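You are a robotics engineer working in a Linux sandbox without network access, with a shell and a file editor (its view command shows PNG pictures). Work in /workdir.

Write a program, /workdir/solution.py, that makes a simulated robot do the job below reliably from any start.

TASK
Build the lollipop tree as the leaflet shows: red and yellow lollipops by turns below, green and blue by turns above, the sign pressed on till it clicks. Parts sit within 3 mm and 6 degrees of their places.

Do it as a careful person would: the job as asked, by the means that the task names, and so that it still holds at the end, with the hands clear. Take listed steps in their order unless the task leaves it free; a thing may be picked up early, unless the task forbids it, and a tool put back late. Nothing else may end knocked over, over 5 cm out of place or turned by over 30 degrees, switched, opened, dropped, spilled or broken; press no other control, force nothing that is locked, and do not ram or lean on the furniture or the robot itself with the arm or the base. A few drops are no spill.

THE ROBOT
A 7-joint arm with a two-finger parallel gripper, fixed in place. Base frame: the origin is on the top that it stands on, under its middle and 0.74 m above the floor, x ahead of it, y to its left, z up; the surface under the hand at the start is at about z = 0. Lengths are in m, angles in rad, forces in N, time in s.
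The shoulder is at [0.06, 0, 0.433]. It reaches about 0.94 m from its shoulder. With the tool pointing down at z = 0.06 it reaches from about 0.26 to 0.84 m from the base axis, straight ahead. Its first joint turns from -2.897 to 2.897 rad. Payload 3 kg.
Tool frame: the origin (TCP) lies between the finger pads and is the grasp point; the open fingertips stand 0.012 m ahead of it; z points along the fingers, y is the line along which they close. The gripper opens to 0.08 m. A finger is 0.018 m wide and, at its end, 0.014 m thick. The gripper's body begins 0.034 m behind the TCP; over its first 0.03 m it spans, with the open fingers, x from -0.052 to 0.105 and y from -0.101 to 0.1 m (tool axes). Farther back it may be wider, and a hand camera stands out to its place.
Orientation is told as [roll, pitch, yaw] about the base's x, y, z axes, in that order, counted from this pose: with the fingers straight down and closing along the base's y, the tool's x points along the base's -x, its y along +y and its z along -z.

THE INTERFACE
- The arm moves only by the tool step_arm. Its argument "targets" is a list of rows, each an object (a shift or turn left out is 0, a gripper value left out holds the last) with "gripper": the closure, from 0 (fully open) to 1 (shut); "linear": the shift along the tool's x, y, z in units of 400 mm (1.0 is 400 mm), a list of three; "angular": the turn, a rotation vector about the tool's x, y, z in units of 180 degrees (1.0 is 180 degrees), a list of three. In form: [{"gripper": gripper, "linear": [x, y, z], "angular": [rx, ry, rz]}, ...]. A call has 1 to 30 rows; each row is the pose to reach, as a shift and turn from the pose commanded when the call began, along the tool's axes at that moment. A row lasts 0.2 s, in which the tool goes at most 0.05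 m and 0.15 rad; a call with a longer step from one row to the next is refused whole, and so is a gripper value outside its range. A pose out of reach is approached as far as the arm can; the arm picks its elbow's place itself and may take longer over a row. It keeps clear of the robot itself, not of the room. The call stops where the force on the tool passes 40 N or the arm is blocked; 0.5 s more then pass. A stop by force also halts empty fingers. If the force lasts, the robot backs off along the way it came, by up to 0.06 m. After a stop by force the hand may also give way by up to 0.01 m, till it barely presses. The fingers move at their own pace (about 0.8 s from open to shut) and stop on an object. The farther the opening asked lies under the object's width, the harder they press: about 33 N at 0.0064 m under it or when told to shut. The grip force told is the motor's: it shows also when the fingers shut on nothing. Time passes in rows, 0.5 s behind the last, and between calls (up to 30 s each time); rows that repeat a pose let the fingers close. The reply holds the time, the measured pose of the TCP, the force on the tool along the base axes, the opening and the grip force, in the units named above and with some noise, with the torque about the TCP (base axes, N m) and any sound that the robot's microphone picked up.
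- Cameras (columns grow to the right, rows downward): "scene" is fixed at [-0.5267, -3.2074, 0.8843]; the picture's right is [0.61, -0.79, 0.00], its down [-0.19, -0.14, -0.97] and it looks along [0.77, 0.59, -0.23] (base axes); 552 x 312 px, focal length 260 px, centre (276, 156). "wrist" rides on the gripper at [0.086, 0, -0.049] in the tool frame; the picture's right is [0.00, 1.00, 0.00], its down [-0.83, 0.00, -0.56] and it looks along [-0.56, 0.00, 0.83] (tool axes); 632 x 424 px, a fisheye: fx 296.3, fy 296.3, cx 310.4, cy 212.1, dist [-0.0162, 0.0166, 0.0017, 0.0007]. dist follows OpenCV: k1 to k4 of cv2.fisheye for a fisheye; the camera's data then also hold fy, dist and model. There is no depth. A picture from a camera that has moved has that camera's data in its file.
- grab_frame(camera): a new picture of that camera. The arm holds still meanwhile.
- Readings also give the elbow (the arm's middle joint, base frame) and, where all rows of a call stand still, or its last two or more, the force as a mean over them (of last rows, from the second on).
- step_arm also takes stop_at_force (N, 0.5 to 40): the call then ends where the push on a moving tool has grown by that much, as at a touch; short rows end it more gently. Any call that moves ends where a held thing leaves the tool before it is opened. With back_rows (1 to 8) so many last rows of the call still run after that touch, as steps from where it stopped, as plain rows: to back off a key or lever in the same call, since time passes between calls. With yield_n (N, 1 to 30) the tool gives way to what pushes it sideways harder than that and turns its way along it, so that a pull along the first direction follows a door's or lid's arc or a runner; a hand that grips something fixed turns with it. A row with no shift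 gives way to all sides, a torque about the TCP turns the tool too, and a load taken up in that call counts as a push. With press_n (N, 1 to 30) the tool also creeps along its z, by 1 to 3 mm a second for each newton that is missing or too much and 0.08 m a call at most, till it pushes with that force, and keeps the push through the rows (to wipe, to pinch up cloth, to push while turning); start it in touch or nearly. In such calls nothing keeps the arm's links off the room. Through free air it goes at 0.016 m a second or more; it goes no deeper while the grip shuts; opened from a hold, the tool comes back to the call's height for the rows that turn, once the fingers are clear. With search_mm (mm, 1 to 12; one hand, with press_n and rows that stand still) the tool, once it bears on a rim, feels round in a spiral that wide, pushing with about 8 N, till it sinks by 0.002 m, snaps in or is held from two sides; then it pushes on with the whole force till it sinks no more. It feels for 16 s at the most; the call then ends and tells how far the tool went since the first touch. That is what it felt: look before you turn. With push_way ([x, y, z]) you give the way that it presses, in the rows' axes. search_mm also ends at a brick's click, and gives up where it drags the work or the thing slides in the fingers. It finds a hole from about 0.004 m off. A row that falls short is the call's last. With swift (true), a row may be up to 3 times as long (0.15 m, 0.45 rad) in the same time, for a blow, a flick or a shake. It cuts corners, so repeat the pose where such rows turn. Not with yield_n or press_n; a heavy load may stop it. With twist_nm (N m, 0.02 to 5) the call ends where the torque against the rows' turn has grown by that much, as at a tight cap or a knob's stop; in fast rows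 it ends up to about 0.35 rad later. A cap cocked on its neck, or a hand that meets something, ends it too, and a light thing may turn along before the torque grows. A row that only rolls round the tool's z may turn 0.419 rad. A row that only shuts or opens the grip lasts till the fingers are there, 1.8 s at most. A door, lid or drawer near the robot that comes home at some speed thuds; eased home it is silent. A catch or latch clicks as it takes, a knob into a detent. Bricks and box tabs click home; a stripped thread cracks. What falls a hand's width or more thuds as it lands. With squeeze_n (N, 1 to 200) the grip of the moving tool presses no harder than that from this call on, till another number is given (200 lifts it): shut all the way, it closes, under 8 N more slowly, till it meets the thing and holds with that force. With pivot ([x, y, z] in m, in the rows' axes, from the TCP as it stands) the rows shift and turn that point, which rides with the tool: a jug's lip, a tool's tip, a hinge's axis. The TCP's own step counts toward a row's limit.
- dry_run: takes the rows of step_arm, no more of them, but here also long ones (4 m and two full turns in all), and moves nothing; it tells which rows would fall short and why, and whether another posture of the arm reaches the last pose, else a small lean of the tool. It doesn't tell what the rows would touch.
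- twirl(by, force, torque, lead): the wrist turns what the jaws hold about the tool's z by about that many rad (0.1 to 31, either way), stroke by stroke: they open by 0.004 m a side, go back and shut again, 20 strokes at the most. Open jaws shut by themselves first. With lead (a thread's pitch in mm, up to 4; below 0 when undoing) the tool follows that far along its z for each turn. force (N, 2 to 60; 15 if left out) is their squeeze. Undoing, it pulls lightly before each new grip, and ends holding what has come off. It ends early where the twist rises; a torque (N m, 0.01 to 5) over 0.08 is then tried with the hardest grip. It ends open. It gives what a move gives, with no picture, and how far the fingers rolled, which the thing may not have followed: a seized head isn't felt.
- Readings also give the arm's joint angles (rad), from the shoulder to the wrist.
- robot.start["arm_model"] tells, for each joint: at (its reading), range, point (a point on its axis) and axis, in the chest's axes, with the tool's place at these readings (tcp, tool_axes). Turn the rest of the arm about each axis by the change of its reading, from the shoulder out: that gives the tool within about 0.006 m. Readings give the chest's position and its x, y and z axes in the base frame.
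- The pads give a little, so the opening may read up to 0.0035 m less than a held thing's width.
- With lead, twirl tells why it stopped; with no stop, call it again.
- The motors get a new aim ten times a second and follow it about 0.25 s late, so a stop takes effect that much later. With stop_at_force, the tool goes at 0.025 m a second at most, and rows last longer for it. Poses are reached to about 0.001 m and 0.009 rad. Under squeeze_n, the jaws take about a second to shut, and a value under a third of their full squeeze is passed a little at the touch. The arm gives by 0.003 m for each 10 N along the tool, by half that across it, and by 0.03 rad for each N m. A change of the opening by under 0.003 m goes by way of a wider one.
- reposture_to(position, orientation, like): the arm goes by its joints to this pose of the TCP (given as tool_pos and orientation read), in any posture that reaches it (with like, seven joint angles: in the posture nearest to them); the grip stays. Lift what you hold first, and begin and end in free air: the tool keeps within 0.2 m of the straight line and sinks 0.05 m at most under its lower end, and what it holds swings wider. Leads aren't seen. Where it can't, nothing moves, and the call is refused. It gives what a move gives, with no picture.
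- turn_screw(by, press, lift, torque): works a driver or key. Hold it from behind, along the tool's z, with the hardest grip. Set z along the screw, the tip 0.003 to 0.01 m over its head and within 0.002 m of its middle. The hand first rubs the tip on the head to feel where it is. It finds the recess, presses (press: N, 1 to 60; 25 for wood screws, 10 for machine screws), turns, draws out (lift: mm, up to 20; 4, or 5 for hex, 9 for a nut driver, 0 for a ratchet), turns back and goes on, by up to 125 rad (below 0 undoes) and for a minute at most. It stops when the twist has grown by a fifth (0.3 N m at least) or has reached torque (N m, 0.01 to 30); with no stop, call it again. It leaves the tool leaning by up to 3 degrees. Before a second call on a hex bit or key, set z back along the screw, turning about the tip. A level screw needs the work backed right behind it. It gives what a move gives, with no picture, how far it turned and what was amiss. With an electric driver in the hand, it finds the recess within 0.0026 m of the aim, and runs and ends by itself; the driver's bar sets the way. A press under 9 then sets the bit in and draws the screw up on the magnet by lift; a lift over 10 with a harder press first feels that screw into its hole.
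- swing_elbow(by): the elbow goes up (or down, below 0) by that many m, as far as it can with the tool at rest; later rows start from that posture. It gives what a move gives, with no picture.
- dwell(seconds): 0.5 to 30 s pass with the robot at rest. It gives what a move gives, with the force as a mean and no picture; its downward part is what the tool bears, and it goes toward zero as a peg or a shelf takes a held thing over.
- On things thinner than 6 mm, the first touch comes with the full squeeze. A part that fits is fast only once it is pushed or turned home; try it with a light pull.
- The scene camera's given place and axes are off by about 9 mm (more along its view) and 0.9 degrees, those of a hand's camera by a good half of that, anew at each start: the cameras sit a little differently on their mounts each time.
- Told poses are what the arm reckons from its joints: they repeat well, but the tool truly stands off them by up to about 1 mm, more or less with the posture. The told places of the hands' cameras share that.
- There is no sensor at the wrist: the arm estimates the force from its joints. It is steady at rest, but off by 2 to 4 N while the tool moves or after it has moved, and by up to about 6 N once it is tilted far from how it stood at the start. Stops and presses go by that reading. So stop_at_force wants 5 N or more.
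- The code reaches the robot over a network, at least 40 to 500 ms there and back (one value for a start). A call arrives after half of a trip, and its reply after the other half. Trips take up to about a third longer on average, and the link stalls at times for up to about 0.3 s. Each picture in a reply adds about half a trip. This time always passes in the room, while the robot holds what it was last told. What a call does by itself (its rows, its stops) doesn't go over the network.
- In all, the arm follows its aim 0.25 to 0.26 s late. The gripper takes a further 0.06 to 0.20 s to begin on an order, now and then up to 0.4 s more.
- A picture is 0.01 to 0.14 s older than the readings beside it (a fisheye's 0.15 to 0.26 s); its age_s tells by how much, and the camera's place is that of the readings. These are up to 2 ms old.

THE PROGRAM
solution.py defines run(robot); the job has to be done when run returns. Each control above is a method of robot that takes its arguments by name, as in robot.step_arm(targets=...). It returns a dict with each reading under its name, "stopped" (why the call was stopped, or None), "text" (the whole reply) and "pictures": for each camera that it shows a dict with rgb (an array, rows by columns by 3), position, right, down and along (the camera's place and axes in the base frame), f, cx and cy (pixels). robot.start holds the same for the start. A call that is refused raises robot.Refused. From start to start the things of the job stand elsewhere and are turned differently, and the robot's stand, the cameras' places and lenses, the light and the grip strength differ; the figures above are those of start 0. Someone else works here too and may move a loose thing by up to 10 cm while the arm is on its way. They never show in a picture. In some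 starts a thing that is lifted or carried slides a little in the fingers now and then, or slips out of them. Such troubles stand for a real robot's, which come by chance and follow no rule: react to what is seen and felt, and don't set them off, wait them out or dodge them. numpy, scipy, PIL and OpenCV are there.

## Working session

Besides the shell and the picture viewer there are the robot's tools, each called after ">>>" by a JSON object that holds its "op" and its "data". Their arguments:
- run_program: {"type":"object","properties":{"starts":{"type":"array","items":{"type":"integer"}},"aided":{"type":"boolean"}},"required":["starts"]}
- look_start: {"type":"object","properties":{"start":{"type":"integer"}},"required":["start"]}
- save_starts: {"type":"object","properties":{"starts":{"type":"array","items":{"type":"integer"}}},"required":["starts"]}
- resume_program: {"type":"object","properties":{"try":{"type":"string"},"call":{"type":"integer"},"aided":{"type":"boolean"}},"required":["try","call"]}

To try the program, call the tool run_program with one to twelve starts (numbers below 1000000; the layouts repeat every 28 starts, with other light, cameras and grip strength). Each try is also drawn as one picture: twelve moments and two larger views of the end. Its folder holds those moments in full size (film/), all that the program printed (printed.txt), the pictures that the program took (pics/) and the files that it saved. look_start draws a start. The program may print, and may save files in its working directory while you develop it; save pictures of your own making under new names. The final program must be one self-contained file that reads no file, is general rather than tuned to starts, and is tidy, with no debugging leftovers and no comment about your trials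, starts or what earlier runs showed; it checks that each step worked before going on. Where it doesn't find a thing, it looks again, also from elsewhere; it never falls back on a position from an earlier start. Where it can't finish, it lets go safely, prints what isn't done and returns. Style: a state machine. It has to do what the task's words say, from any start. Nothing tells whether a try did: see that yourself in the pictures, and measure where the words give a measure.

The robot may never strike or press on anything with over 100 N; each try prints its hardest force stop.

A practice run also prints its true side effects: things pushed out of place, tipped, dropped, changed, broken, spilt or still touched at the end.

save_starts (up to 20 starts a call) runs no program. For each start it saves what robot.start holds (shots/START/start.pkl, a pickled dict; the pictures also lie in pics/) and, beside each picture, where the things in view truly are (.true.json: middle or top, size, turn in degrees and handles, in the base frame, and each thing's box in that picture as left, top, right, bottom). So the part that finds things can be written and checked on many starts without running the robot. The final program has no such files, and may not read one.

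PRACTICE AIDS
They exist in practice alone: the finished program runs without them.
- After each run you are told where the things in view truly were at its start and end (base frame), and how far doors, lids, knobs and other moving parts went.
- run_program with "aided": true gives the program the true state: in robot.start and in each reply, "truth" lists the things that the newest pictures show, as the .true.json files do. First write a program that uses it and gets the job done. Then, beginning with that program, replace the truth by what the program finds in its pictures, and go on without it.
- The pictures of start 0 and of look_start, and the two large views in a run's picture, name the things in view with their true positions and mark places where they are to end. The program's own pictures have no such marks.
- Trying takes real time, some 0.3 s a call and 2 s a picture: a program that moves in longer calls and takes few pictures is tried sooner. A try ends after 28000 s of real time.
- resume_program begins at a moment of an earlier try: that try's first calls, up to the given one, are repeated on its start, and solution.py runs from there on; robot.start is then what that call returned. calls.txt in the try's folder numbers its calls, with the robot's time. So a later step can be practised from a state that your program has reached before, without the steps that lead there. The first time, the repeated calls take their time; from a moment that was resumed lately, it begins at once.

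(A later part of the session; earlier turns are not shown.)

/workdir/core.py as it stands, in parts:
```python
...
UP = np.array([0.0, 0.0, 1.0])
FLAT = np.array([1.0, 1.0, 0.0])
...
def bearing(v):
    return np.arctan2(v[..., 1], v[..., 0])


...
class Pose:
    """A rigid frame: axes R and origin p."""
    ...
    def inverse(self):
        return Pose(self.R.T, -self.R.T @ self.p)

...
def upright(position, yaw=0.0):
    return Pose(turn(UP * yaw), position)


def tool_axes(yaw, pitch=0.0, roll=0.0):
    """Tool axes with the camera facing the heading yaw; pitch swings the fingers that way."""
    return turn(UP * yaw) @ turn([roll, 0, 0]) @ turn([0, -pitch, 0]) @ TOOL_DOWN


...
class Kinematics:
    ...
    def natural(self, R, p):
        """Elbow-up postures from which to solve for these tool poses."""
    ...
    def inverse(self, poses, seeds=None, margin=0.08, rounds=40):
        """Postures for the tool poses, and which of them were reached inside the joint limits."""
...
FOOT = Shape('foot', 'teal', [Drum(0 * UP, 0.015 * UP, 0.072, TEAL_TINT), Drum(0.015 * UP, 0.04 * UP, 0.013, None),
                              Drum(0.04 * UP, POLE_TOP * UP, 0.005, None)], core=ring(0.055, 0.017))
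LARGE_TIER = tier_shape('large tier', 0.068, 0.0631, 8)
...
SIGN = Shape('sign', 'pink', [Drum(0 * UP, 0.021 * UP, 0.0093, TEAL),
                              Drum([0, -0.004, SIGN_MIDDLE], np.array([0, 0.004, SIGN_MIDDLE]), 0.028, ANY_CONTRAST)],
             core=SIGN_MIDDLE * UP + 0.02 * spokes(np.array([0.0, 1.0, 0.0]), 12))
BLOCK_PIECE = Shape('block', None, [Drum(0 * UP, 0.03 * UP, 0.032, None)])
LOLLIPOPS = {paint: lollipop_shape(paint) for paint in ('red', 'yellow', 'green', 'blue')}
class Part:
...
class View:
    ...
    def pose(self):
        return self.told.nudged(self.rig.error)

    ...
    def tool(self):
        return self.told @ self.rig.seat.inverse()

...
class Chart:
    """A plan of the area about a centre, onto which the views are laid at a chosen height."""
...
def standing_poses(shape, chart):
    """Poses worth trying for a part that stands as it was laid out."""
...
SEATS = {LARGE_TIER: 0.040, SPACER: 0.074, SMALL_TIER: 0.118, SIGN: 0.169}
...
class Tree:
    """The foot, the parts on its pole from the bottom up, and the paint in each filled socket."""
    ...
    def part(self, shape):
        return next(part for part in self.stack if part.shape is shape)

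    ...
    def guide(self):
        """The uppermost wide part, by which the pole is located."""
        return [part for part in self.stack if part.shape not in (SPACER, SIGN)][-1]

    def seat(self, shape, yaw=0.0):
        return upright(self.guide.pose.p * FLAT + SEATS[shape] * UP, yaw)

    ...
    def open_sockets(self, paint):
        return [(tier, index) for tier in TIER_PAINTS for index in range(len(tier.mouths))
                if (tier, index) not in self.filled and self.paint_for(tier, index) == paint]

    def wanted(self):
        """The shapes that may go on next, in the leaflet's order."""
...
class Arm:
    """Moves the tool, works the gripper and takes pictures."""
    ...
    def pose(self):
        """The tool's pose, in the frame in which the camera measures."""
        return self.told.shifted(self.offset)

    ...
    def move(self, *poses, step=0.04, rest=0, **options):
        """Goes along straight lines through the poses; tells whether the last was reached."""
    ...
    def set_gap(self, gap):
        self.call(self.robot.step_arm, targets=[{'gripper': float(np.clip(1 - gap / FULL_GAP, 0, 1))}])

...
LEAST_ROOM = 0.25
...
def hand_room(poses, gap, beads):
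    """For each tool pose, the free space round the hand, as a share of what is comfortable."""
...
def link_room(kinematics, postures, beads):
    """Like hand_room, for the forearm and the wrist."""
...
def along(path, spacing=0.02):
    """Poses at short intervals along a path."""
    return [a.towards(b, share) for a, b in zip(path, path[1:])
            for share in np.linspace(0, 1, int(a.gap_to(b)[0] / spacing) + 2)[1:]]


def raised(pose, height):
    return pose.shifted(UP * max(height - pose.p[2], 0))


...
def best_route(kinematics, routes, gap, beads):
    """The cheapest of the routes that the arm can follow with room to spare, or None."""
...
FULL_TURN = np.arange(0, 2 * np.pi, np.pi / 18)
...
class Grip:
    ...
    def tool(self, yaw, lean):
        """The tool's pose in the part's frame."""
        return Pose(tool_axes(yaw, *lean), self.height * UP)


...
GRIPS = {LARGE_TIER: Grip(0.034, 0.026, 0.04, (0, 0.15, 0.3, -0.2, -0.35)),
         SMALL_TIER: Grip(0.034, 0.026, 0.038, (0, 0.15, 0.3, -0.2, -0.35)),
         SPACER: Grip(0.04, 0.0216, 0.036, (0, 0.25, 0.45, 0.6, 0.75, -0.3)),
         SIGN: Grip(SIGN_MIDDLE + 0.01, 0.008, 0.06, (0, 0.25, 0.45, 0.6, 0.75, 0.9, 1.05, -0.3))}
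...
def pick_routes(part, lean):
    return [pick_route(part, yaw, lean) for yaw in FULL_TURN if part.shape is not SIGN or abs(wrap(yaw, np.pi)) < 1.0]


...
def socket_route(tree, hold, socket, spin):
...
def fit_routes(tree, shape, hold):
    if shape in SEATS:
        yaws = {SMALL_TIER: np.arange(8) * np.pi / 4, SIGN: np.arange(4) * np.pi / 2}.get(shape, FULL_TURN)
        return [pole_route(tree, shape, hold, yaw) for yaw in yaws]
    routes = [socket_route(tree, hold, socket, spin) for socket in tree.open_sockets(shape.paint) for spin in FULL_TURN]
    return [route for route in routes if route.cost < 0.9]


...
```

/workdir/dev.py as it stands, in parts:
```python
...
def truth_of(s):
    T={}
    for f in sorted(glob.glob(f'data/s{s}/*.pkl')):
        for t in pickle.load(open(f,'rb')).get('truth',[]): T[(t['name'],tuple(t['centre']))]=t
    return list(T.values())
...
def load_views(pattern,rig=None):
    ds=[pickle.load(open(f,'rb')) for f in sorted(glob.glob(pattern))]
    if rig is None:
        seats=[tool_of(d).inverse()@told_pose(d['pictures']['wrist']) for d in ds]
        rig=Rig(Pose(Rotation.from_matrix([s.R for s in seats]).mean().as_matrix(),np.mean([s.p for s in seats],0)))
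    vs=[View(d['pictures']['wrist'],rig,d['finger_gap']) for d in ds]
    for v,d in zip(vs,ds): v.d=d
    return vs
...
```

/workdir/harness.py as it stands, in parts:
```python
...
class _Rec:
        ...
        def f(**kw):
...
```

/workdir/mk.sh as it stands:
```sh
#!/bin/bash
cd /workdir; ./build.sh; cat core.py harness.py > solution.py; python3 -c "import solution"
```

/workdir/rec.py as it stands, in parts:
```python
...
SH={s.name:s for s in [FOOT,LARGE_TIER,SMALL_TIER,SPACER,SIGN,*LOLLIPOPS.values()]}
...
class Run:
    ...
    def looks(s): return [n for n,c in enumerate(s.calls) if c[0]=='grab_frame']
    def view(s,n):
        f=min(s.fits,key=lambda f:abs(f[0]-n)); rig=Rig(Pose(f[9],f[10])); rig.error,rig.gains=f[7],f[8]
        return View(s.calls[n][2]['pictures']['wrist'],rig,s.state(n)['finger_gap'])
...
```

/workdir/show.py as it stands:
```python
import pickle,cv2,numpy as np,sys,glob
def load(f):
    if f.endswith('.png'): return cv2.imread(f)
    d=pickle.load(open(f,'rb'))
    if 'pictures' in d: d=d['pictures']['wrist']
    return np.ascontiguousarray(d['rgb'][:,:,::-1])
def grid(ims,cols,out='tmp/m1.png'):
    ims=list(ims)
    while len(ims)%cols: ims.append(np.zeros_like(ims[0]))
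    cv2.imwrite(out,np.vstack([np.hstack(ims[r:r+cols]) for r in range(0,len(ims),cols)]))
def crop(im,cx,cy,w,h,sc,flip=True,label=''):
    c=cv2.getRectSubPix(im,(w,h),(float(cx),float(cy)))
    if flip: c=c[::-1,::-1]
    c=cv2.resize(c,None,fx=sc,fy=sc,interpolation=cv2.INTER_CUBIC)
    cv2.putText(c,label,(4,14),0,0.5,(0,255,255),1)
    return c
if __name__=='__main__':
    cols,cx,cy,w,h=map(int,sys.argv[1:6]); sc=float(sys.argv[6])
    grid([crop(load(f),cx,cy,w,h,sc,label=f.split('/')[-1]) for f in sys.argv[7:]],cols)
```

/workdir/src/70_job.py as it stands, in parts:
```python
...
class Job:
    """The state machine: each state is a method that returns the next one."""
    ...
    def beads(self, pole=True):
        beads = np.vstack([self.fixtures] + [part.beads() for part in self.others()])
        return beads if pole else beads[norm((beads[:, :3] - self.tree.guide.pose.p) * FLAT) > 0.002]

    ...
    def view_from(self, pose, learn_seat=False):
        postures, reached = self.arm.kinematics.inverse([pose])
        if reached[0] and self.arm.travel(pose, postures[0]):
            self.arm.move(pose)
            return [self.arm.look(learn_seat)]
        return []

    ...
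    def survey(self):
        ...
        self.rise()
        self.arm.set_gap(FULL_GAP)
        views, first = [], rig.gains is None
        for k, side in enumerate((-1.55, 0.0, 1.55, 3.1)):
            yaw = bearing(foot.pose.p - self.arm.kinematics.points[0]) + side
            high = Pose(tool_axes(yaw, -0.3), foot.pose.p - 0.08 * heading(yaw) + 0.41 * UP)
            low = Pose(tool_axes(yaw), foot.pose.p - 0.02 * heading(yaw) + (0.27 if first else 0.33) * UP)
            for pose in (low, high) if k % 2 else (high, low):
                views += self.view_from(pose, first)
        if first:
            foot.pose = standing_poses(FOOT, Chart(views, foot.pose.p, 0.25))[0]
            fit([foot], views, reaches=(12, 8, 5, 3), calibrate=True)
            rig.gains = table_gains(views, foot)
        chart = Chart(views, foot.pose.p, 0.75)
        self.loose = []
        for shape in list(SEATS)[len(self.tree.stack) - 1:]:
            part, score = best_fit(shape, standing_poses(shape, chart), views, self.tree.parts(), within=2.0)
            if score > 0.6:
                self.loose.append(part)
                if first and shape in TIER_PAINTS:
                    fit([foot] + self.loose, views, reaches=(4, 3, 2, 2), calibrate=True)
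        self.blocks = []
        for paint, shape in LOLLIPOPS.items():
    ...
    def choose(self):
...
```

>>> {"op": "run_program", "data": {"starts": [2]}}

```text
start 2: the program ran to its end; ended at 341 s after 228 calls; force stops 0; side effects: none; picture: runs/011_start2/film.png
truly, at the start (base frame, m): tree foot middle [0.531, -0.127, 0.093], turned 154.0 degrees; large lollipop middle [0.638, -0.536, 0.055], turned 105.0 degrees; large lollipop middle [0.28, 0.022, 0.055], turned -174.0 degrees; large lollipop middle [0.577, -0.502, 0.055], turned -175.0 degrees; large lollipop middle [0.291, -0.045, 0.055], turned -94.0 degrees; large lollipop middle [0.212, 0.009, 0.055], turned -54.0 degrees; large lollipop middle [0.613, -0.443, 0.055], turned -55.0 degrees; large lollipop middle [0.32, -0.004, 0.055], turned 26.0 degrees; large lollipop middle [0.589, -0.549, 0.055], turned 25.0 degrees; large tier middle [0.725, -0.277, 0.017], turned 163.0 degrees; large lollipop middle [0.24, 0.051, 0.055], turned 146.0 degrees; large lollipop middle [0.625, -0.491, 0.055], turned 145.0 degrees; large lollipop middle [0.565, -0.456, 0.055], turned -175.0 degrees; large lollipop middle [0.252, -0.018, 0.055], turned -94.0 degrees; small tier middle [0.47, 0.032, 0.017], turned 135.0 degrees; spacer tube middle [0.36, 0.082, 0.034], turned 114.0 degrees
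truly, at the end (base frame, m): tree foot middle [0.531, -0.127, 0.093], turned 154.0 degrees; large lollipop middle [0.638, -0.536, 0.055], turned 105.0 degrees; large lollipop middle [0.28, 0.022, 0.055], turned -174.0 degrees; large lollipop middle [0.577, -0.502, 0.055], turned -175.0 degrees; large lollipop middle [0.291, -0.045, 0.055], turned -94.0 degrees; large lollipop middle [0.212, 0.009, 0.055], turned -54.0 degrees; large lollipop middle [0.613, -0.443, 0.055], turned -55.0 degrees; large lollipop middle [0.32, -0.004, 0.055], turned 26.0 degrees; large lollipop middle [0.589, -0.549, 0.055], turned 25.0 degrees; large tier middle [0.531, -0.127, 0.057], turned -106.0 degrees; large lollipop middle [0.24, 0.051, 0.055], turned 146.0 degrees; large lollipop middle [0.625, -0.491, 0.055], turned 145.0 degrees; large lollipop middle [0.565, -0.456, 0.055], turned -175.0 degrees; large lollipop middle [0.252, -0.018, 0.055], turned -94.0 degrees; small tier middle [0.47, 0.032, 0.017], turned 135.0 degrees; spacer tube middle [0.36, 0.082, 0.034], turned 114.0 degrees
insert short 0.0002 None []
No part to go on with was found within reach.
No part to go on with was found within reach.
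No part to go on with was found within reach.
No part to go on with was found within reach.
No part to go on with was found within reach.
No part to go on with was found within reach.
No part to go on with was found within reach.
No part to go on with was found within reach.
calls 228 clock 340.7 real 347
```

```bash
cd /workdir && ls shots/2 shots/2/pics; cat > lay.py <<'E'
from dev import *
def layout(s):
    T={}
    L=[t for f in glob.glob(f'shots/{s}/**/*.true.json',recursive=True) for t in (lambda j:j if isinstance(j,list) else j.get('things',j))(json.load(open(f)))]
    L+=truth_of(s)
    for t in L: T[(t['name'],tuple(np.round(t['centre'],3)))]=t
    return list(T.values())
if __name__=='__main__':
    import collections
    for s in range(28):
        if s!=16: c=collections.Counter(t['name'] for t in layout(s)); print(s,[c[n] for n in ('tree foot','large tier','small tier','spacer tube','swirl sign','large lollipop','lollipop block','leaflet')],end=' | ')
E
python3 lay.py
```

```text
shots/2:
pics
start.pkl

shots/2/pics:
000_scene.json
000_scene.png
000_scene.true.json
000_wrist.json
000_wrist.png
000_wrist.true.json
0 [1, 1, 1, 1, 1, 12, 1, 1] | 1 [1, 1, 1, 1, 1, 12, 0, 0] | 2 [1, 1, 1, 1, 0, 12, 0, 0] | 3 [1, 1, 1, 1, 1, 12, 2, 1] | 4 [1, 1, 1, 1, 0, 12, 0, 0] | 5 [1, 1, 1, 1, 0, 12, 0, 0] | 6 [1, 1, 1, 1, 1, 12, 2, 1] | 7 [1, 1, 1, 1, 1, 10, 0, 0] | 8 [1, 1, 1, 1, 0, 12, 0, 0] | 9 [1, 1, 1, 1, 0, 12, 0, 0] | 10 [1, 1, 1, 1, 1, 12, 2, 1] | 11 [1, 1, 1, 1, 1, 12, 2, 1] | 12 [1, 1, 1, 1, 1, 8, 1, 0] | 13 [1, 1, 1, 1, 0, 12, 0, 0] | 14 [1, 1, 1, 1, 0, 12, 0, 0] | 15 [1, 1, 1, 1, 1, 12, 2, 1] | 17 [1, 1, 1, 1, 0, 12, 0, 0] | 18 [1, 1, 1, 1, 1, 12, 2, 1] | 19 [1, 1, 1, 1, 0, 12, 0, 0] | 20 [1, 1, 1, 1, 0, 12, 0, 0] | 21 [1, 1, 1, 1, 1, 12, 2, 0] | 22 [1, 1, 1,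 0, 0, 12, 0, 1] | 23 [1, 1, 1, 1, 0, 12, 0, 0] | 24 [1, 1, 1, 1, 1, 11, 0, 0] | 25 [1, 1, 1, 1, 0, 12, 0, 0] | 26 [1, 1, 1, 0, 1, 12, 0, 0] | 27 [1, 1, 1, 1, 1, 12, 1, 1] | 
```

```bash
cd /workdir && python3 - <<'E'
p='/workdir/src/70_job.py'; s=open(p).read()
s=s.replace('''                views += self.view_from(pose, first)
        if first:''','''                views += self.view_from(pose, first)
        return self.take_stock(views)

    def take_stock(self, views):
        rig, foot = self.arm.rig, self.tree.stack[0]
        first = rig.gains is None
        if first:''')
open(p,'w').write(s)
E
./mk.sh; cat > mkworld.py <<'E'
from rec import *
import types
def world(vs,start,foot):
    job=Job(types.SimpleNamespace(start=start)); job.arm.rig=vs[0].rig; job.arm.rig.error=np.zeros(6); job.arm.rig.gains=None
    job.tree=Tree(Part(FOOT,upright(foot*FLAT))); job.take_stock(vs)
    return dict(start={k:v for k,v in start.items()},foot=job.tree.stack[0].pose,loose=[(p.shape.name,p.pose) for p in job.loose],blocks=[p.pose for p in job.blocks],fixtures=job.fixtures)
if __name__=='__main__':
  for a in sys.argv[1:]:
    if a.startswith('r'):
        R=Run(a[1:]); s=int(R.dir.split('start')[1])%28; looks=R.looks()[1:9]; vs=[R.view(n) for n in looks]
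        for v in vs: v.rig=vs[0].rig
        st=R.calls[0][2]; vs[0].rig.gains=None; foot=standing_poses(FOOT,Chart(vs,np.array([0.4,0,0]),0.8))[0].p
    else:
        s=int(a); vs=load_views(f'data/s{s}/v*.pkl'); st=pickle.load(open(f'data/s{s}/start.pkl','rb')); foot=np.array([t for t in truth_of(s) if 'foot' in t['name']][0]['centre'])
    w=world(vs,st,foot); print(s,len(w['loose'])); pickle.dump(w,open(f'worlds/{s}.pk','wb'))
E
cat > t_plan.py <<'E'
from rec import *
import types,time,os
def fmt(c):
    if isinstance(c, tuple): return '(' + ' '.join(fmt(x) for x in c) + ')'
    return c.name[0] if isinstance(c, Shape) else str(round(float(c), 2))
def load(s):
    w=pickle.load(open(f'worlds/{s}.pk','rb')); job=Job(types.SimpleNamespace(start=w['start']))
    job.tree=Tree(Part(FOOT,w['foot'])); job.loose=[Part(SH[n],p) for n,p in w['loose']]; job.blocks=[Part(BLOCK_PIECE,p) for p in w['blocks']]; job.fixtures=w['fixtures']
    return job
def sim(s,verbose):
    job=load(s); out=[]; t0=time.time()
    while job.tree.wanted():
        t=time.time(); st=job.choose()
        if st!=job.approach:
            sh=job.tree.wanted()[0]; out.append('FAIL '+sh.name)
            if sh not in SEATS: out.append(str([(p.shape.paint,p.pose.p[:2].round(2)) for p in job.loose])+str([(fmt(k),p) for p in ('red','yellow','green','blue') for k in job.tree.open_sockets(p)])); break
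            job.loose=[p for p in job.loose if p.shape is not sh]; job.tree.stack.append(Part(sh,job.tree.seat(sh,job.tree.guide.pose.yaw))); continue
        p,r=job.part,job.route; g=GRIPS[p.shape]; hold=g.tool(0.0 if p.shape is SIGN else r.choice[0],r.choice[1]).inverse(); job.loose.remove(p)
        h=best_route(job.arm.kinematics,fit_routes(job.tree,p.shape,hold),g.opening,job.beads(pole=False))
        if h is None: out.append('NOHOME '+p.shape.name); break
        if verbose: print(p.shape.name[:6],p.pose.p[:2],fmt(r.choice),round(r.cost,2),r.posture,'|',fmt(h.choice),round(h.cost,2),h.posture,round(time.time()-t,1))
        out.append(f'{r.cost:.1f}/{h.cost:.1f}'+(f'<{r.choice[1][0]},{r.choice[1][1]}>' if any(r.choice[1]) else ''))
        if p.shape in SEATS: job.tree.stack.append(Part(p.shape,job.tree.seat(p.shape,job.tree.guide.pose.yaw+h.choice)))
        else: job.tree.filled[h.choice[0]]=p.shape.paint
        job.part=None
    print(s,f'{time.time()-t0:.0f}s',*out,flush=True)
if __name__=='__main__':
    for s in ([int(a) for a in sys.argv[1:]] or sorted(int(f[:-3]) for f in os.listdir('worlds'))): sim(s,len(sys.argv)==2)
E
mkdir -p worlds; export OMP_NUM_THREADS=1; python3 mkworld.py 0 1 3 6 10 & python3 mkworld.py 11 15 18 21 27 r011; wait; python3 t_plan.py 0 1 2 3 6 & python3 t_plan.py 10 11 15 18 21 27; wait
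```

```text
0 16
1 16
3 16
6 16
10 16
11 16
15 16
18 16
21 16
27 16
2 16
No part to go on with was found within reach.
10 45s 0.0/0.0 0.8/0.0<0.45,0.0> 0.2/0.0<-0.2,0.0> 0.3/0.0<0.45,0.0> 1.7/0.0<0.4,0> 0.3/0.0<0.4,0> 0.0/0.0 0.0/0.1 0.0/0.2 0.0/0.2 FAIL red lollipop [('red', array([0.23, 0.06])), ('yellow', array([0.27, 0.12])), ('green', array([0.64, 0.06])), ('green', array([0.22, 0.11])), ('blue', array([0.68, 0.1 ])), ('blue', array([0.28, 0.07]))][('(l 4.0)', 'red'), ('(l 5.0)', 'yellow'), ('(s 1.0)', 'green'), ('(s 3.0)', 'green'), ('(s 0.0)', 'blue'), ('(s 2.0)', 'blue')]
No part to go on with was found within reach.
No part to go on with was found within reach.
0 46s FAIL large tier 0.0/0.0<0.25,0.0> 0.0/0.0 0.8/0.0<0.6,0.0> 1.5/0.0<0.2,0> 0.5/0.1<0.4,0> 2.1/0.9<-0.38,0> 0.0/0.2 0.5/1.8 0.6/1.7<-0.38,0> 0.0/0.6<-0.2,0> FAIL red lollipop [('red', array([0.21, 0.16])), ('green', array([0.75, 0.12])), ('green', array([0.29, 0.23])), ('blue', array([0.26, 0.17])), ('blue', array([0.69, 0.14]))][('(l 3.0)', 'red'), ('(s 0.0)', 'green'), ('(s 2.0)', 'green'), ('(s 1.0)', 'blue'), ('(s 3.0)', 'blue')]
No part to go on with was found within reach.
No part to go on with was found within reach.
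11 37s FAIL large tier 0.2/0.0<0.25,0.0> 0.0/0.0 0.9/0.0<0.6,0.0> 1.9/0.0<0.4,0> 0.0/0.0 0.0/0.4<-0.2,0> 0.2/0.5<0.2,0> 0.0/0.1 FAIL red lollipop [('red', array([0.2 , 0.12])), ('red', array([0.24, 0.18])), ('yellow', array([0.19, 0.17])), ('green', array([0.29, 0.18])), ('green', array([0.81, 0.06])), ('blue', array([0.24, 0.13])), ('blue', array([0.78, 0.12]))][('(l 2.0)', 'red'), ('(l 4.0)', 'red'), ('(l 3.0)', 'yellow'), ('(s 1.0)', 'green'), ('(s 3.0)', 'green'), ('(s 0.0)', 'blue'), ('(s 2.0)', 'blue')]
No part to go on with was found within reach.
1 47s 0.0/0.0 0.1/0.0<0.45,0.0> 0.0/0.0 0.3/0.0<0.6,0.0> 0.6/0.0<-0.2,0> 0.4/0.0<-0.2,0> 0.1/0.0 0.0/0.1 0.0/0.1 0.0/0.0<-0.2,0> 0.0/0.2 FAIL red lollipop [('red', array([ 0.33, -0.08])), ('green', array([ 0.47, -0.36])), ('green', array([ 0.36, -0.04])), ('blue', array([ 0.53, -0.39])), ('blue', array([ 0.36, -0.11]))][('(l 4.0)', 'red'), ('(s 1.0)', 'green'), ('(s 3.0)', 'green'), ('(s 0.0)', 'blue'), ('(s 2.0)', 'blue')]
No part to go on with was found within reach.
15 28s 0.0/0.0 0.3/0.0<0.45,0.0> 0.0/0.0 0.2/0.0<0.45,0.0> 0.6/0.0<-0.2,0> 1.1/0.6<0.4,0> 0.5/0.0<-0.2,0> 0.0/0.0 0.1/0.0 0.0/0.0<-0.2,0> 0.0/0.2 FAIL red lollipop [('red', array([0.25, 0.11])), ('green', array([0.64, 0.08])), ('green', array([0.22, 0.15])), ('blue', array([0.7 , 0.12])), ('blue', array([0.29, 0.14]))][('(l 4.0)', 'red'), ('(s 1.0)', 'green'), ('(s 3.0)', 'green'), ('(s 0.0)', 'blue'), ('(s 2.0)', 'blue')]
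No part to go on with was found within reach.
No part to go on with was found within reach.
2 34s 0.0/0.0 FAIL spacer 0.0/0.0 0.2/0.0<0.45,0.0> 0.3/0.0<0.6,0> 1.2/0.0<0.6,0> 0.4/0.3<0.6,0> 0.0/0.1 0.0/0.0 0.1/0.2<-0.2,0> 0.4/0.2<-0.2,0> FAIL red lollipop [('red', array([0.21, 0.01])), ('green', array([ 0.57, -0.45])), ('green', array([0.24, 0.05])), ('blue', array([ 0.63, -0.49])), ('blue', array([ 0.25, -0.02]))][('(l 3.0)', 'red'), ('(s 1.0)', 'green'), ('(s 3.0)', 'green'), ('(s 0.0)', 'blue'), ('(s 2.0)', 'blue')]
No part to go on with was found within reach.
3 32s 0.0/0.0 0.0/0.0<0.25,0.0> 0.1/0.0 0.1/0.0<0.25,0.0> 0.7/0.3<0.6,0> 0.4/0.2<0.8,0> 0.7/0.5<0.8,0> 0.0/0.0 0.0/0.0 0.0/0.0 0.0/0.0<-0.2,0> FAIL red lollipop [('red', array([ 0.19, -0.02])), ('green', array([ 0.56, -0.44])), ('green', array([ 0.24, -0.  ])), ('blue', array([ 0.63, -0.43])), ('blue', array([ 0.2 , -0.07]))][('(l 4.0)', 'red'), ('(s 0.0)', 'green'), ('(s 2.0)', 'green'), ('(s 1.0)', 'blue'), ('(s 3.0)', 'blue')]
No part to go on with was found within reach.
18 52s 0.0/0.0 0.1/0.0<0.25,0.0> 0.1/0.0 0.2/0.0<-0.3,0.0> 1.1/0.0<0.2,0> 0.7/0.0<0.4,0> 0.2/0.0<-0.2,0> 0.0/0.2 0.0/0.0 0.0/0.2<-0.2,0> 0.0/0.2 FAIL red lollipop [('red', array([ 0.29, -0.03])), ('green', array([ 0.58, -0.42])), ('green', array([ 0.33, -0.  ])), ('blue', array([ 0.65, -0.44])), ('blue', array([ 0.32, -0.07]))][('(l 7.0)', 'red'), ('(s 1.0)', 'green'), ('(s 3.0)', 'green'), ('(s 0.0)', 'blue'), ('(s 2.0)', 'blue')]
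No part to go on with was found within reach.
No part to go on with was found within reach.
6 40s FAIL large tier 0.8/0.0<-0.3,0.0> 0.0/0.0 0.2/0.0<0.45,0.0> 1.5/0.0<-0.2,0> 0.6/0.0<-0.2,0> 0.3/0.0<-0.2,0> 1.7/0.5<-0.38,0> 0.0/0.0 0.0/0.1 0.4/0.0<-0.2,0> FAIL red lollipop [('red', array([0.53, 0.7 ])), ('green', array([0.04, 0.37])), ('green', array([0.57, 0.67])), ('blue', array([0.06, 0.31])), ('blue', array([0.5 , 0.67]))][('(l 5.0)', 'red'), ('(s 0.0)', 'green'), ('(s 2.0)', 'green'), ('(s 1.0)', 'blue'), ('(s 3.0)', 'blue')]
No part to go on with was found within reach.
21 48s 0.0/0.0 1.2/0.0<0.45,0.0> 0.1/0.0 0.6/0.0<0.75,0.0> 0.3/0.2<0.4,0> 0.2/0.0<0.4,0> 1.2/0.6<0.6,0> 0.0/0.0 0.0/0.1 0.0/0.1<-0.2,0> 0.0/0.1 FAIL red lollipop [('red', array([ 0.22, -0.12])), ('green', array([ 0.47, -0.37])), ('green', array([ 0.25, -0.07])), ('blue', array([ 0.54, -0.41])), ('blue', array([ 0.27, -0.14]))][('(l 6.0)', 'red'), ('(s 1.0)', 'green'), ('(s 3.0)', 'green'), ('(s 0.0)', 'blue'), ('(s 2.0)', 'blue')]
No part to go on with was found within reach.
No part to go on with was found within reach.
No part to go on with was found within reach.
27 48s FAIL large tier 0.0/0.0<-0.3,0.0> 0.0/0.0 FAIL sign 1.4/0.0<-0.2,0> 1.5/0.9<-0.38,0> 0.5/0.0<-0.2,0> 0.7/0.4 0.5/1.2<-0.2,0> 1.0/0.9<-0.38,0> 0.0/0.6<-0.2,0> FAIL red lollipop [('red', array([0.27, 0.12])), ('green', array([0.36, 0.18])), ('green', array([0.77, 0.12])), ('blue', array([0.32, 0.12])), ('blue', array([0.72, 0.17]))][('(l 1.0)', 'red'), ('(s 0.0)', 'green'), ('(s 2.0)', 'green'), ('(s 1.0)', 'blue'), ('(s 3.0)', 'blue')]
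```

```bash
cd /workdir && cat > t_diag.py <<'E'
from t_plan import *
def diag(K,routes,gap,beads,tag):
    if not routes: print(tag,'none'); return
    rooms=hand_room([r.path[-1] for r in routes],gap,beads)
    ends=[r.path[-1] for r in routes]; q=K.natural(np.array([e.R for e in ends]),np.array([e.p for e in ends])); ok=rooms>LEAST_ROOM; out=[f'n {len(routes)} room {ok.sum()} max {rooms.max():.2f}']
    for k in reversed(range(len(routes[0].path))):
        b=q; q,s=K.inverse([r.path[k] for r in routes],b); ok&=s; a=ok.sum(); lr=link_room(K,q,beads); 
        i=np.argmax(ok*(2+rooms)); ok&=lr>LEAST_ROOM; out.append(f'| k{k} ik {a} link {ok.sum()}'+(f' {q[i]}' if a and k==3 else ''))
    out.append(str([round(hand_room(along(routes[i].path+routes[i].back),gap,beads).min(),2) for i in np.flatnonzero(ok)]))
    print(tag,*out)
if __name__=='__main__':
    job=load(int(sys.argv[1])); K=job.arm.kinematics; what=sys.argv[2]; print('foot',job.tree.guide.pose.p)
    if what=='near':
        b=bearing(job.tree.guide.pose.p-K.points[0])
        for sh in SEATS: job.tree.stack.append(Part(sh,job.tree.seat(sh,b+float(sys.argv[3])))); job.loose=[p for p in job.loose if p.shape is not sh]
        job.tree.filled={(LARGE_TIER,k):('red','yellow')[k%2] for k in (3,5)}
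        g=GRIPS[LOLLIPOPS['red']]
        for lean in g.leans[:9]:
            hold=g.tool(0,lean).inverse(); routes=[r for r in (socket_route(job.tree,hold,(LARGE_TIER,4),s) for s in FULL_TURN) if r.cost<0.9]
            diag(K,routes,g.opening,job.beads(pole=False),lean)
    else:
        job.part=[p for p in job.loose if p.shape.name.startswith(what)][0]; g=GRIPS[job.part.shape]; print(job.part.pose.p,job.part.pose.yaw)
        for sh in SEATS:
            if sh is job.part.shape: break
            job.loose=[p for p in job.loose if p.shape is not sh]
        for lean in g.leans: diag(K,pick_routes(job.part,lean),g.opening,np.vstack([job.beads(),job.part.beads()]),lean)
E
python3 t_diag.py 15 near 0; python3 t_diag.py 0 large; python3 t_diag.py 2 spacer; python3 t_diag.py 27 sign
```

```text
foot [ 0.52  0.29 -0.  ]
(0, 0) n 17 room 8 max 1.00 | k3 ik 8 link 8 [ 0.56  0.49  0.    2.65  0.   -0.35  0.35] | k2 ik 8 link 8 | k1 ik 8 link 8 | k0 ik 8 link 8 [np.float64(0.58), np.float64(1.0), np.float64(1.0), np.float64(1.0), np.float64(1.0), np.float64(0.52), np.float64(0.38), np.float64(0.27)]
(0.2, 0) n 15 room 4 max 0.82 | k3 ik 0 link 0 | k2 ik 0 link 0 | k1 ik 0 link 0 | k0 ik 0 link 0 []
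(-0.2, 0) n 17 room 5 max 0.71 | k3 ik 5 link 5 [ 0.56  0.43  0.    2.58  0.   -0.01  0.  ] | k2 ik 5 link 5 | k1 ik 5 link 5 | k0 ik 5 link 5 [np.float64(0.46), np.float64(0.65), np.float64(0.71), np.float64(0.65), np.float64(0.46)]
(-0.38, 0) n 19 room 0 max -0.07 | k3 ik 0 link 0 | k2 ik 0 link 0 | k1 ik 0 link 0 | k0 ik 0 link 0 []
(0.4, 0) n 15 room 1 max 0.29 | k3 ik 0 link 0 | k2 ik 0 link 0 | k1 ik 0 link 0 | k0 ik 0 link 0 []
(0, 0.3) n 17 room 3 max 0.59 | k3 ik 3 link 3 [-0.11  0.63  0.4   2.63 -0.46 -0.44  0.38] | k2 ik 3 link 3 | k1 ik 3 link 3 | k0 ik 2 link 2 [np.float64(0.5), np.float64(0.27)]
(0, -0.3) n 17 room 2 max 0.50 | k3 ik 2 link 2 [ 1.31  0.63 -0.49  2.63  0.43 -0.34 -0.17] | k2 ik 2 link 2 | k1 ik 2 link 2 | k0 ik 2 link 2 [np.float64(0.27), np.float64(0.5)]
(0.2, 0.3) n 16 room 2 max 0.66 | k3 ik 0 link 0 | k2 ik 0 link 0 | k1 ik 0 link 0 | k0 ik 0 link 0 []
(0.2, -0.3) n 16 room 1 max 0.52 | k3 ik 0 link 0 | k2 ik 0 link 0 | k1 ik 0 link 0 | k0 ik 0 link 0 []
foot [ 0.49  0.08 -0.  ]
[0.26 0.   0.  ] 0.4793704022034844
(0, 0.0) n 36 room 4 max 1.00 | k3 ik 0 link 0 | k2 ik 0 link 0 | k1 ik 0 link 0 | k0 ik 0 link 0 []
(0.15, 0.0) n 36 room 5 max 1.00 | k3 ik 5 link 5 [-0.25  0.71  0.29  2.96  0.42 -0.39 -3.32] | k2 ik 2 link 2 | k1 ik 2 link 2 | k0 ik 0 link 0 []
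(-0.2, 0.0) n 36 room 2 max 0.84 | k3 ik 0 link 0 | k2 ik 0 link 0 | k1 ik 0 link 0 | k0 ik 0 link 0 []
(0.3, 0.0) n 36 room 6 max 1.00 | k3 ik 6 link 6 [ 0.09  0.61 -0.04  2.92  0.01 -0.09 -3.22] | k2 ik 6 link 6 | k1 ik 0 link 0 | k0 ik 0 link 0 []
(-0.35, 0.0) n 36 room 2 max 0.36 | k3 ik 1 link 1 [-0.03  0.6   0.02  2.9   0.   -0.01  0.04] | k2 ik 1 link 1 | k1 ik 1 link 1 | k0 ik 1 link 1 [np.float64(0.36)]
foot [ 0.53 -0.13 -0.  ]
[0.36 0.08 0.01] 2.1696856377015912e-05
(0, 0.0) n 36 room 0 max -0.20 | k3 ik 0 link 0 | k2 ik 0 link 0 | k1 ik 0 link 0 | k0 ik 0 link 0 []
(0.25, 0.0) n 36 room 0 max -0.05 | k3 ik 0 link 0 | k2 ik 0 link 0 | k1 ik 0 link 0 | k0 ik 0 link 0 []
(-0.3, 0.0) n 36 room 0 max 0.25 | k3 ik 0 link 0 | k2 ik 0 link 0 | k1 ik 0 link 0 | k0 ik 0 link 0 []
(0.45, 0.0) n 36 room 0 max -0.01 | k3 ik 0 link 0 | k2 ik 0 link 0 | k1 ik 0 link 0 | k0 ik 0 link 0 []
(0.6, 0.0) n 36 room 0 max -0.22 | k3 ik 0 link 0 | k2 ik 0 link 0 | k1 ik 0 link 0 | k0 ik 0 link 0 []
(0.75, 0.0) n 36 room 0 max -0.55 | k3 ik 0 link 0 | k2 ik 0 link 0 | k1 ik 0 link 0 | k0 ik 0 link 0 []
foot [ 0.51  0.07 -0.  ]
[ 0.93 -0.01  0.01] 0.5090321516476666
(0, 0.0) n 22 room 22 max 0.80 | k3 ik 0 link 0 | k2 ik 0 link 0 | k1 ik 0 link 0 | k0 ik 0 link 0 []
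(0.25, 0.0) n 22 room 22 max 0.82 | k3 ik 0 link 0 | k2 ik 0 link 0 | k1 ik 0 link 0 | k0 ik 0 link 0 []
(-0.3, 0.0) n 22 room 22 max 0.82 | k3 ik 0 link 0 | k2 ik 0 link 0 | k1 ik 0 link 0 | k0 ik 0 link 0 []
(0.45, 0.0) n 22 room 22 max 0.82 | k3 ik 0 link 0 | k2 ik 0 link 0 | k1 ik 0 link 0 | k0 ik 0 link 0 []
(0.6, 0.0) n 22 room 22 max 0.83 | k3 ik 0 link 0 | k2 ik 0 link 0 | k1 ik 0 link 0 | k0 ik 0 link 0 []
(0.75, 0.0) n 22 room 22 max 0.86 | k3 ik 1 link 1 [-0.01  1.65 -0.01  0.56 -0.01  0.18  0.01] | k2 ik 1 link 1 | k1 ik 1 link 1 | k0 ik 1 link 1 [np.float64(0.17)]
(0.9, 0.0) n 22 room 22 max 0.54 | k3 ik 0 link 0 | k2 ik 0 link 0 | k1 ik 0 link 0 | k0 ik 0 link 0 []
(1.05, 0.0) n 22 room 0 max -0.11 | k3 ik 0 link 0 | k2 ik 0 link 0 | k1 ik 0 link 0 | k0 ik 0 link 0 []
```

```bash
cd /workdir && cat core.py > solution.py && cat >> solution.py <<'E'
def run(robot):
    import pickle
    arm=Arm(robot); out=[]
    def foot(r): 
        t=[t for t in r['truth'] if t['name']=='tree foot']
        return np.array(t[0]['centre'])*FLAT if t else None
    F=foot(robot.start); R=tool_axes(0.5)
    arm.move(raised(arm.pose,0.3)); arm.set_gap(0.03)
    pts=[(x,y) for y in (0,0.02,0.04,0.06,0.08,0.098) for x in (-0.058,-0.046,-0.036,-0.028,0.024,0.032,0.042,0.055,0.07,0.085,0.1,0.112)]
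    pts+=[(x,y) for y in (-0.02,-0.04,-0.06) for x in (-0.046,-0.036,0.042,0.07,0.1)]+[(0,0.06),(0,0.098),(0,0.108),(0,-0.098)]
    for x,y in pts:
        at=lambda z: Pose(R,F+0.185*UP-R@np.array([x,y,z]))
        arm.move(at(0.02)); arm.move(at(-0.026))
        ok=arm.move(at(-0.1),step=0.005,stop_at_force=5)
        z=arm.pose.inverse()(F+0.185*UP)[2]; out.append((x,y,None if ok else z))
        arm.move(at(0.02))
        if not ok and z<-0.04:
            G=foot(robot.grab_frame(camera='wrist'))
            if G is not None: F=G
    pickle.dump(out,open('probe.pkl','wb'))
    for y in sorted({o[1] for o in out}): print(y,' '.join(f'{o[0]*1000:.0f}:'+('-' if o[2] is None else f'{-o[2]*1000:.0f}') for o in out if o[1]==y))
E
```

```text
(no output)
```

>>> {"op": "run_program", "data": {"starts": [15], "aided": true}}

```text
start 15: the program ran to its end; ended at 647 s after 385 calls; force stops 0; side effects: none; picture: runs/012_start15/film.png
truly, at the start (base frame, m): tree foot middle [0.521, 0.286, 0.093], turned -179.0 degrees; large lollipop middle [0.747, 0.107, 0.055], turned 168.0 degrees; large lollipop middle [0.264, 0.175, 0.055], turned -103.0 degrees; large lollipop middle [0.689, 0.068, 0.055], turned -112.0 degrees; large lollipop middle [0.332, 0.165, 0.055], turned -22.0 degrees; large lollipop middle [0.255, 0.107, 0.055], turned 18.0 degrees; large lollipop middle [0.653, 0.127, 0.055], turned 8.0 degrees; large lollipop middle [0.301, 0.205, 0.055], turned 98.0 degrees; large lollipop middle [0.736, 0.058, 0.055], turned 88.0 degrees; large tier middle [0.716, 0.326, 0.017], turned 147.0 degrees; large lollipop middle [0.225, 0.146, 0.055], turned -142.0 degrees; large lollipop middle [0.7, 0.116, 0.055], turned -152.0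 degrees; large lollipop middle [0.642, 0.078, 0.055], turned -112.0 degrees; large lollipop middle [0.294, 0.136, 0.055], turned -22.0 degrees; small tier middle [0.333, 0.34, 0.017], turned -164.0 degrees; leaflet middle [0.437, -0.101, 0.133], turned 179.0 degrees
truly, at the end (base frame, m): tree foot middle [0.521, 0.286, 0.093], turned -179.0 degrees; large lollipop middle [0.747, 0.107, 0.055], turned 168.0 degrees; large lollipop middle [0.689, 0.068, 0.055], turned -112.0 degrees; large lollipop middle [0.332, 0.165, 0.055], turned -22.0 degrees; large lollipop middle [0.653, 0.127, 0.055], turned 8.0 degrees; large lollipop middle [0.736, 0.058, 0.055], turned 88.0 degrees; large tier middle [0.716, 0.326, 0.017], turned 147.0 degrees; large lollipop middle [0.7, 0.116, 0.055], turned -152.0 degrees; large lollipop middle [0.642, 0.078, 0.055], turned -112.0 degrees; small tier middle [0.333, 0.34, 0.017], turned -164.0 degrees; lollipop block middle [0.278, 0.156, 0.015], turned -142.0 degrees; peg board middle [0.132, 0.302, 0.013], turned 179.0 degrees; lollipop block middle [0.695, 0.093, 0.015], turned 168.0 degrees
-0.098 0:35
-0.06 -46:- -36:- 42:- 70:- 100:-
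-0.04 -46:- -36:- 42:- 70:- 100:-
-0.02 -46:45 -36:45 42:- 70:- 100:-
0 -58:- -46:45 -36:45 -28:45 24:88 32:86 42:82 55:76 70:71 85:54 100:50 112:70
0.02 -58:- -46:72 -36:- -28:94 24:89 32:99 42:- 55:- 70:- 85:- 100:- 112:-
0.04 -58:- -46:- -36:- -28:- 24:92 32:- 42:- 55:- 70:- 85:- 100:- 112:-
0.06 -58:- -46:- -36:- -28:- 24:93 32:- 42:- 55:- 70:- 85:- 100:- 112:- 0:34
0.08 -58:- -46:- -36:- -28:- 24:- 32:- 42:- 55:- 70:- 85:- 100:- 112:-
0.098 -58:- -46:- -36:- -28:- 24:- 32:- 42:- 55:- 70:- 85:- 100:- 112:- 0:37
0.108 0:-
```

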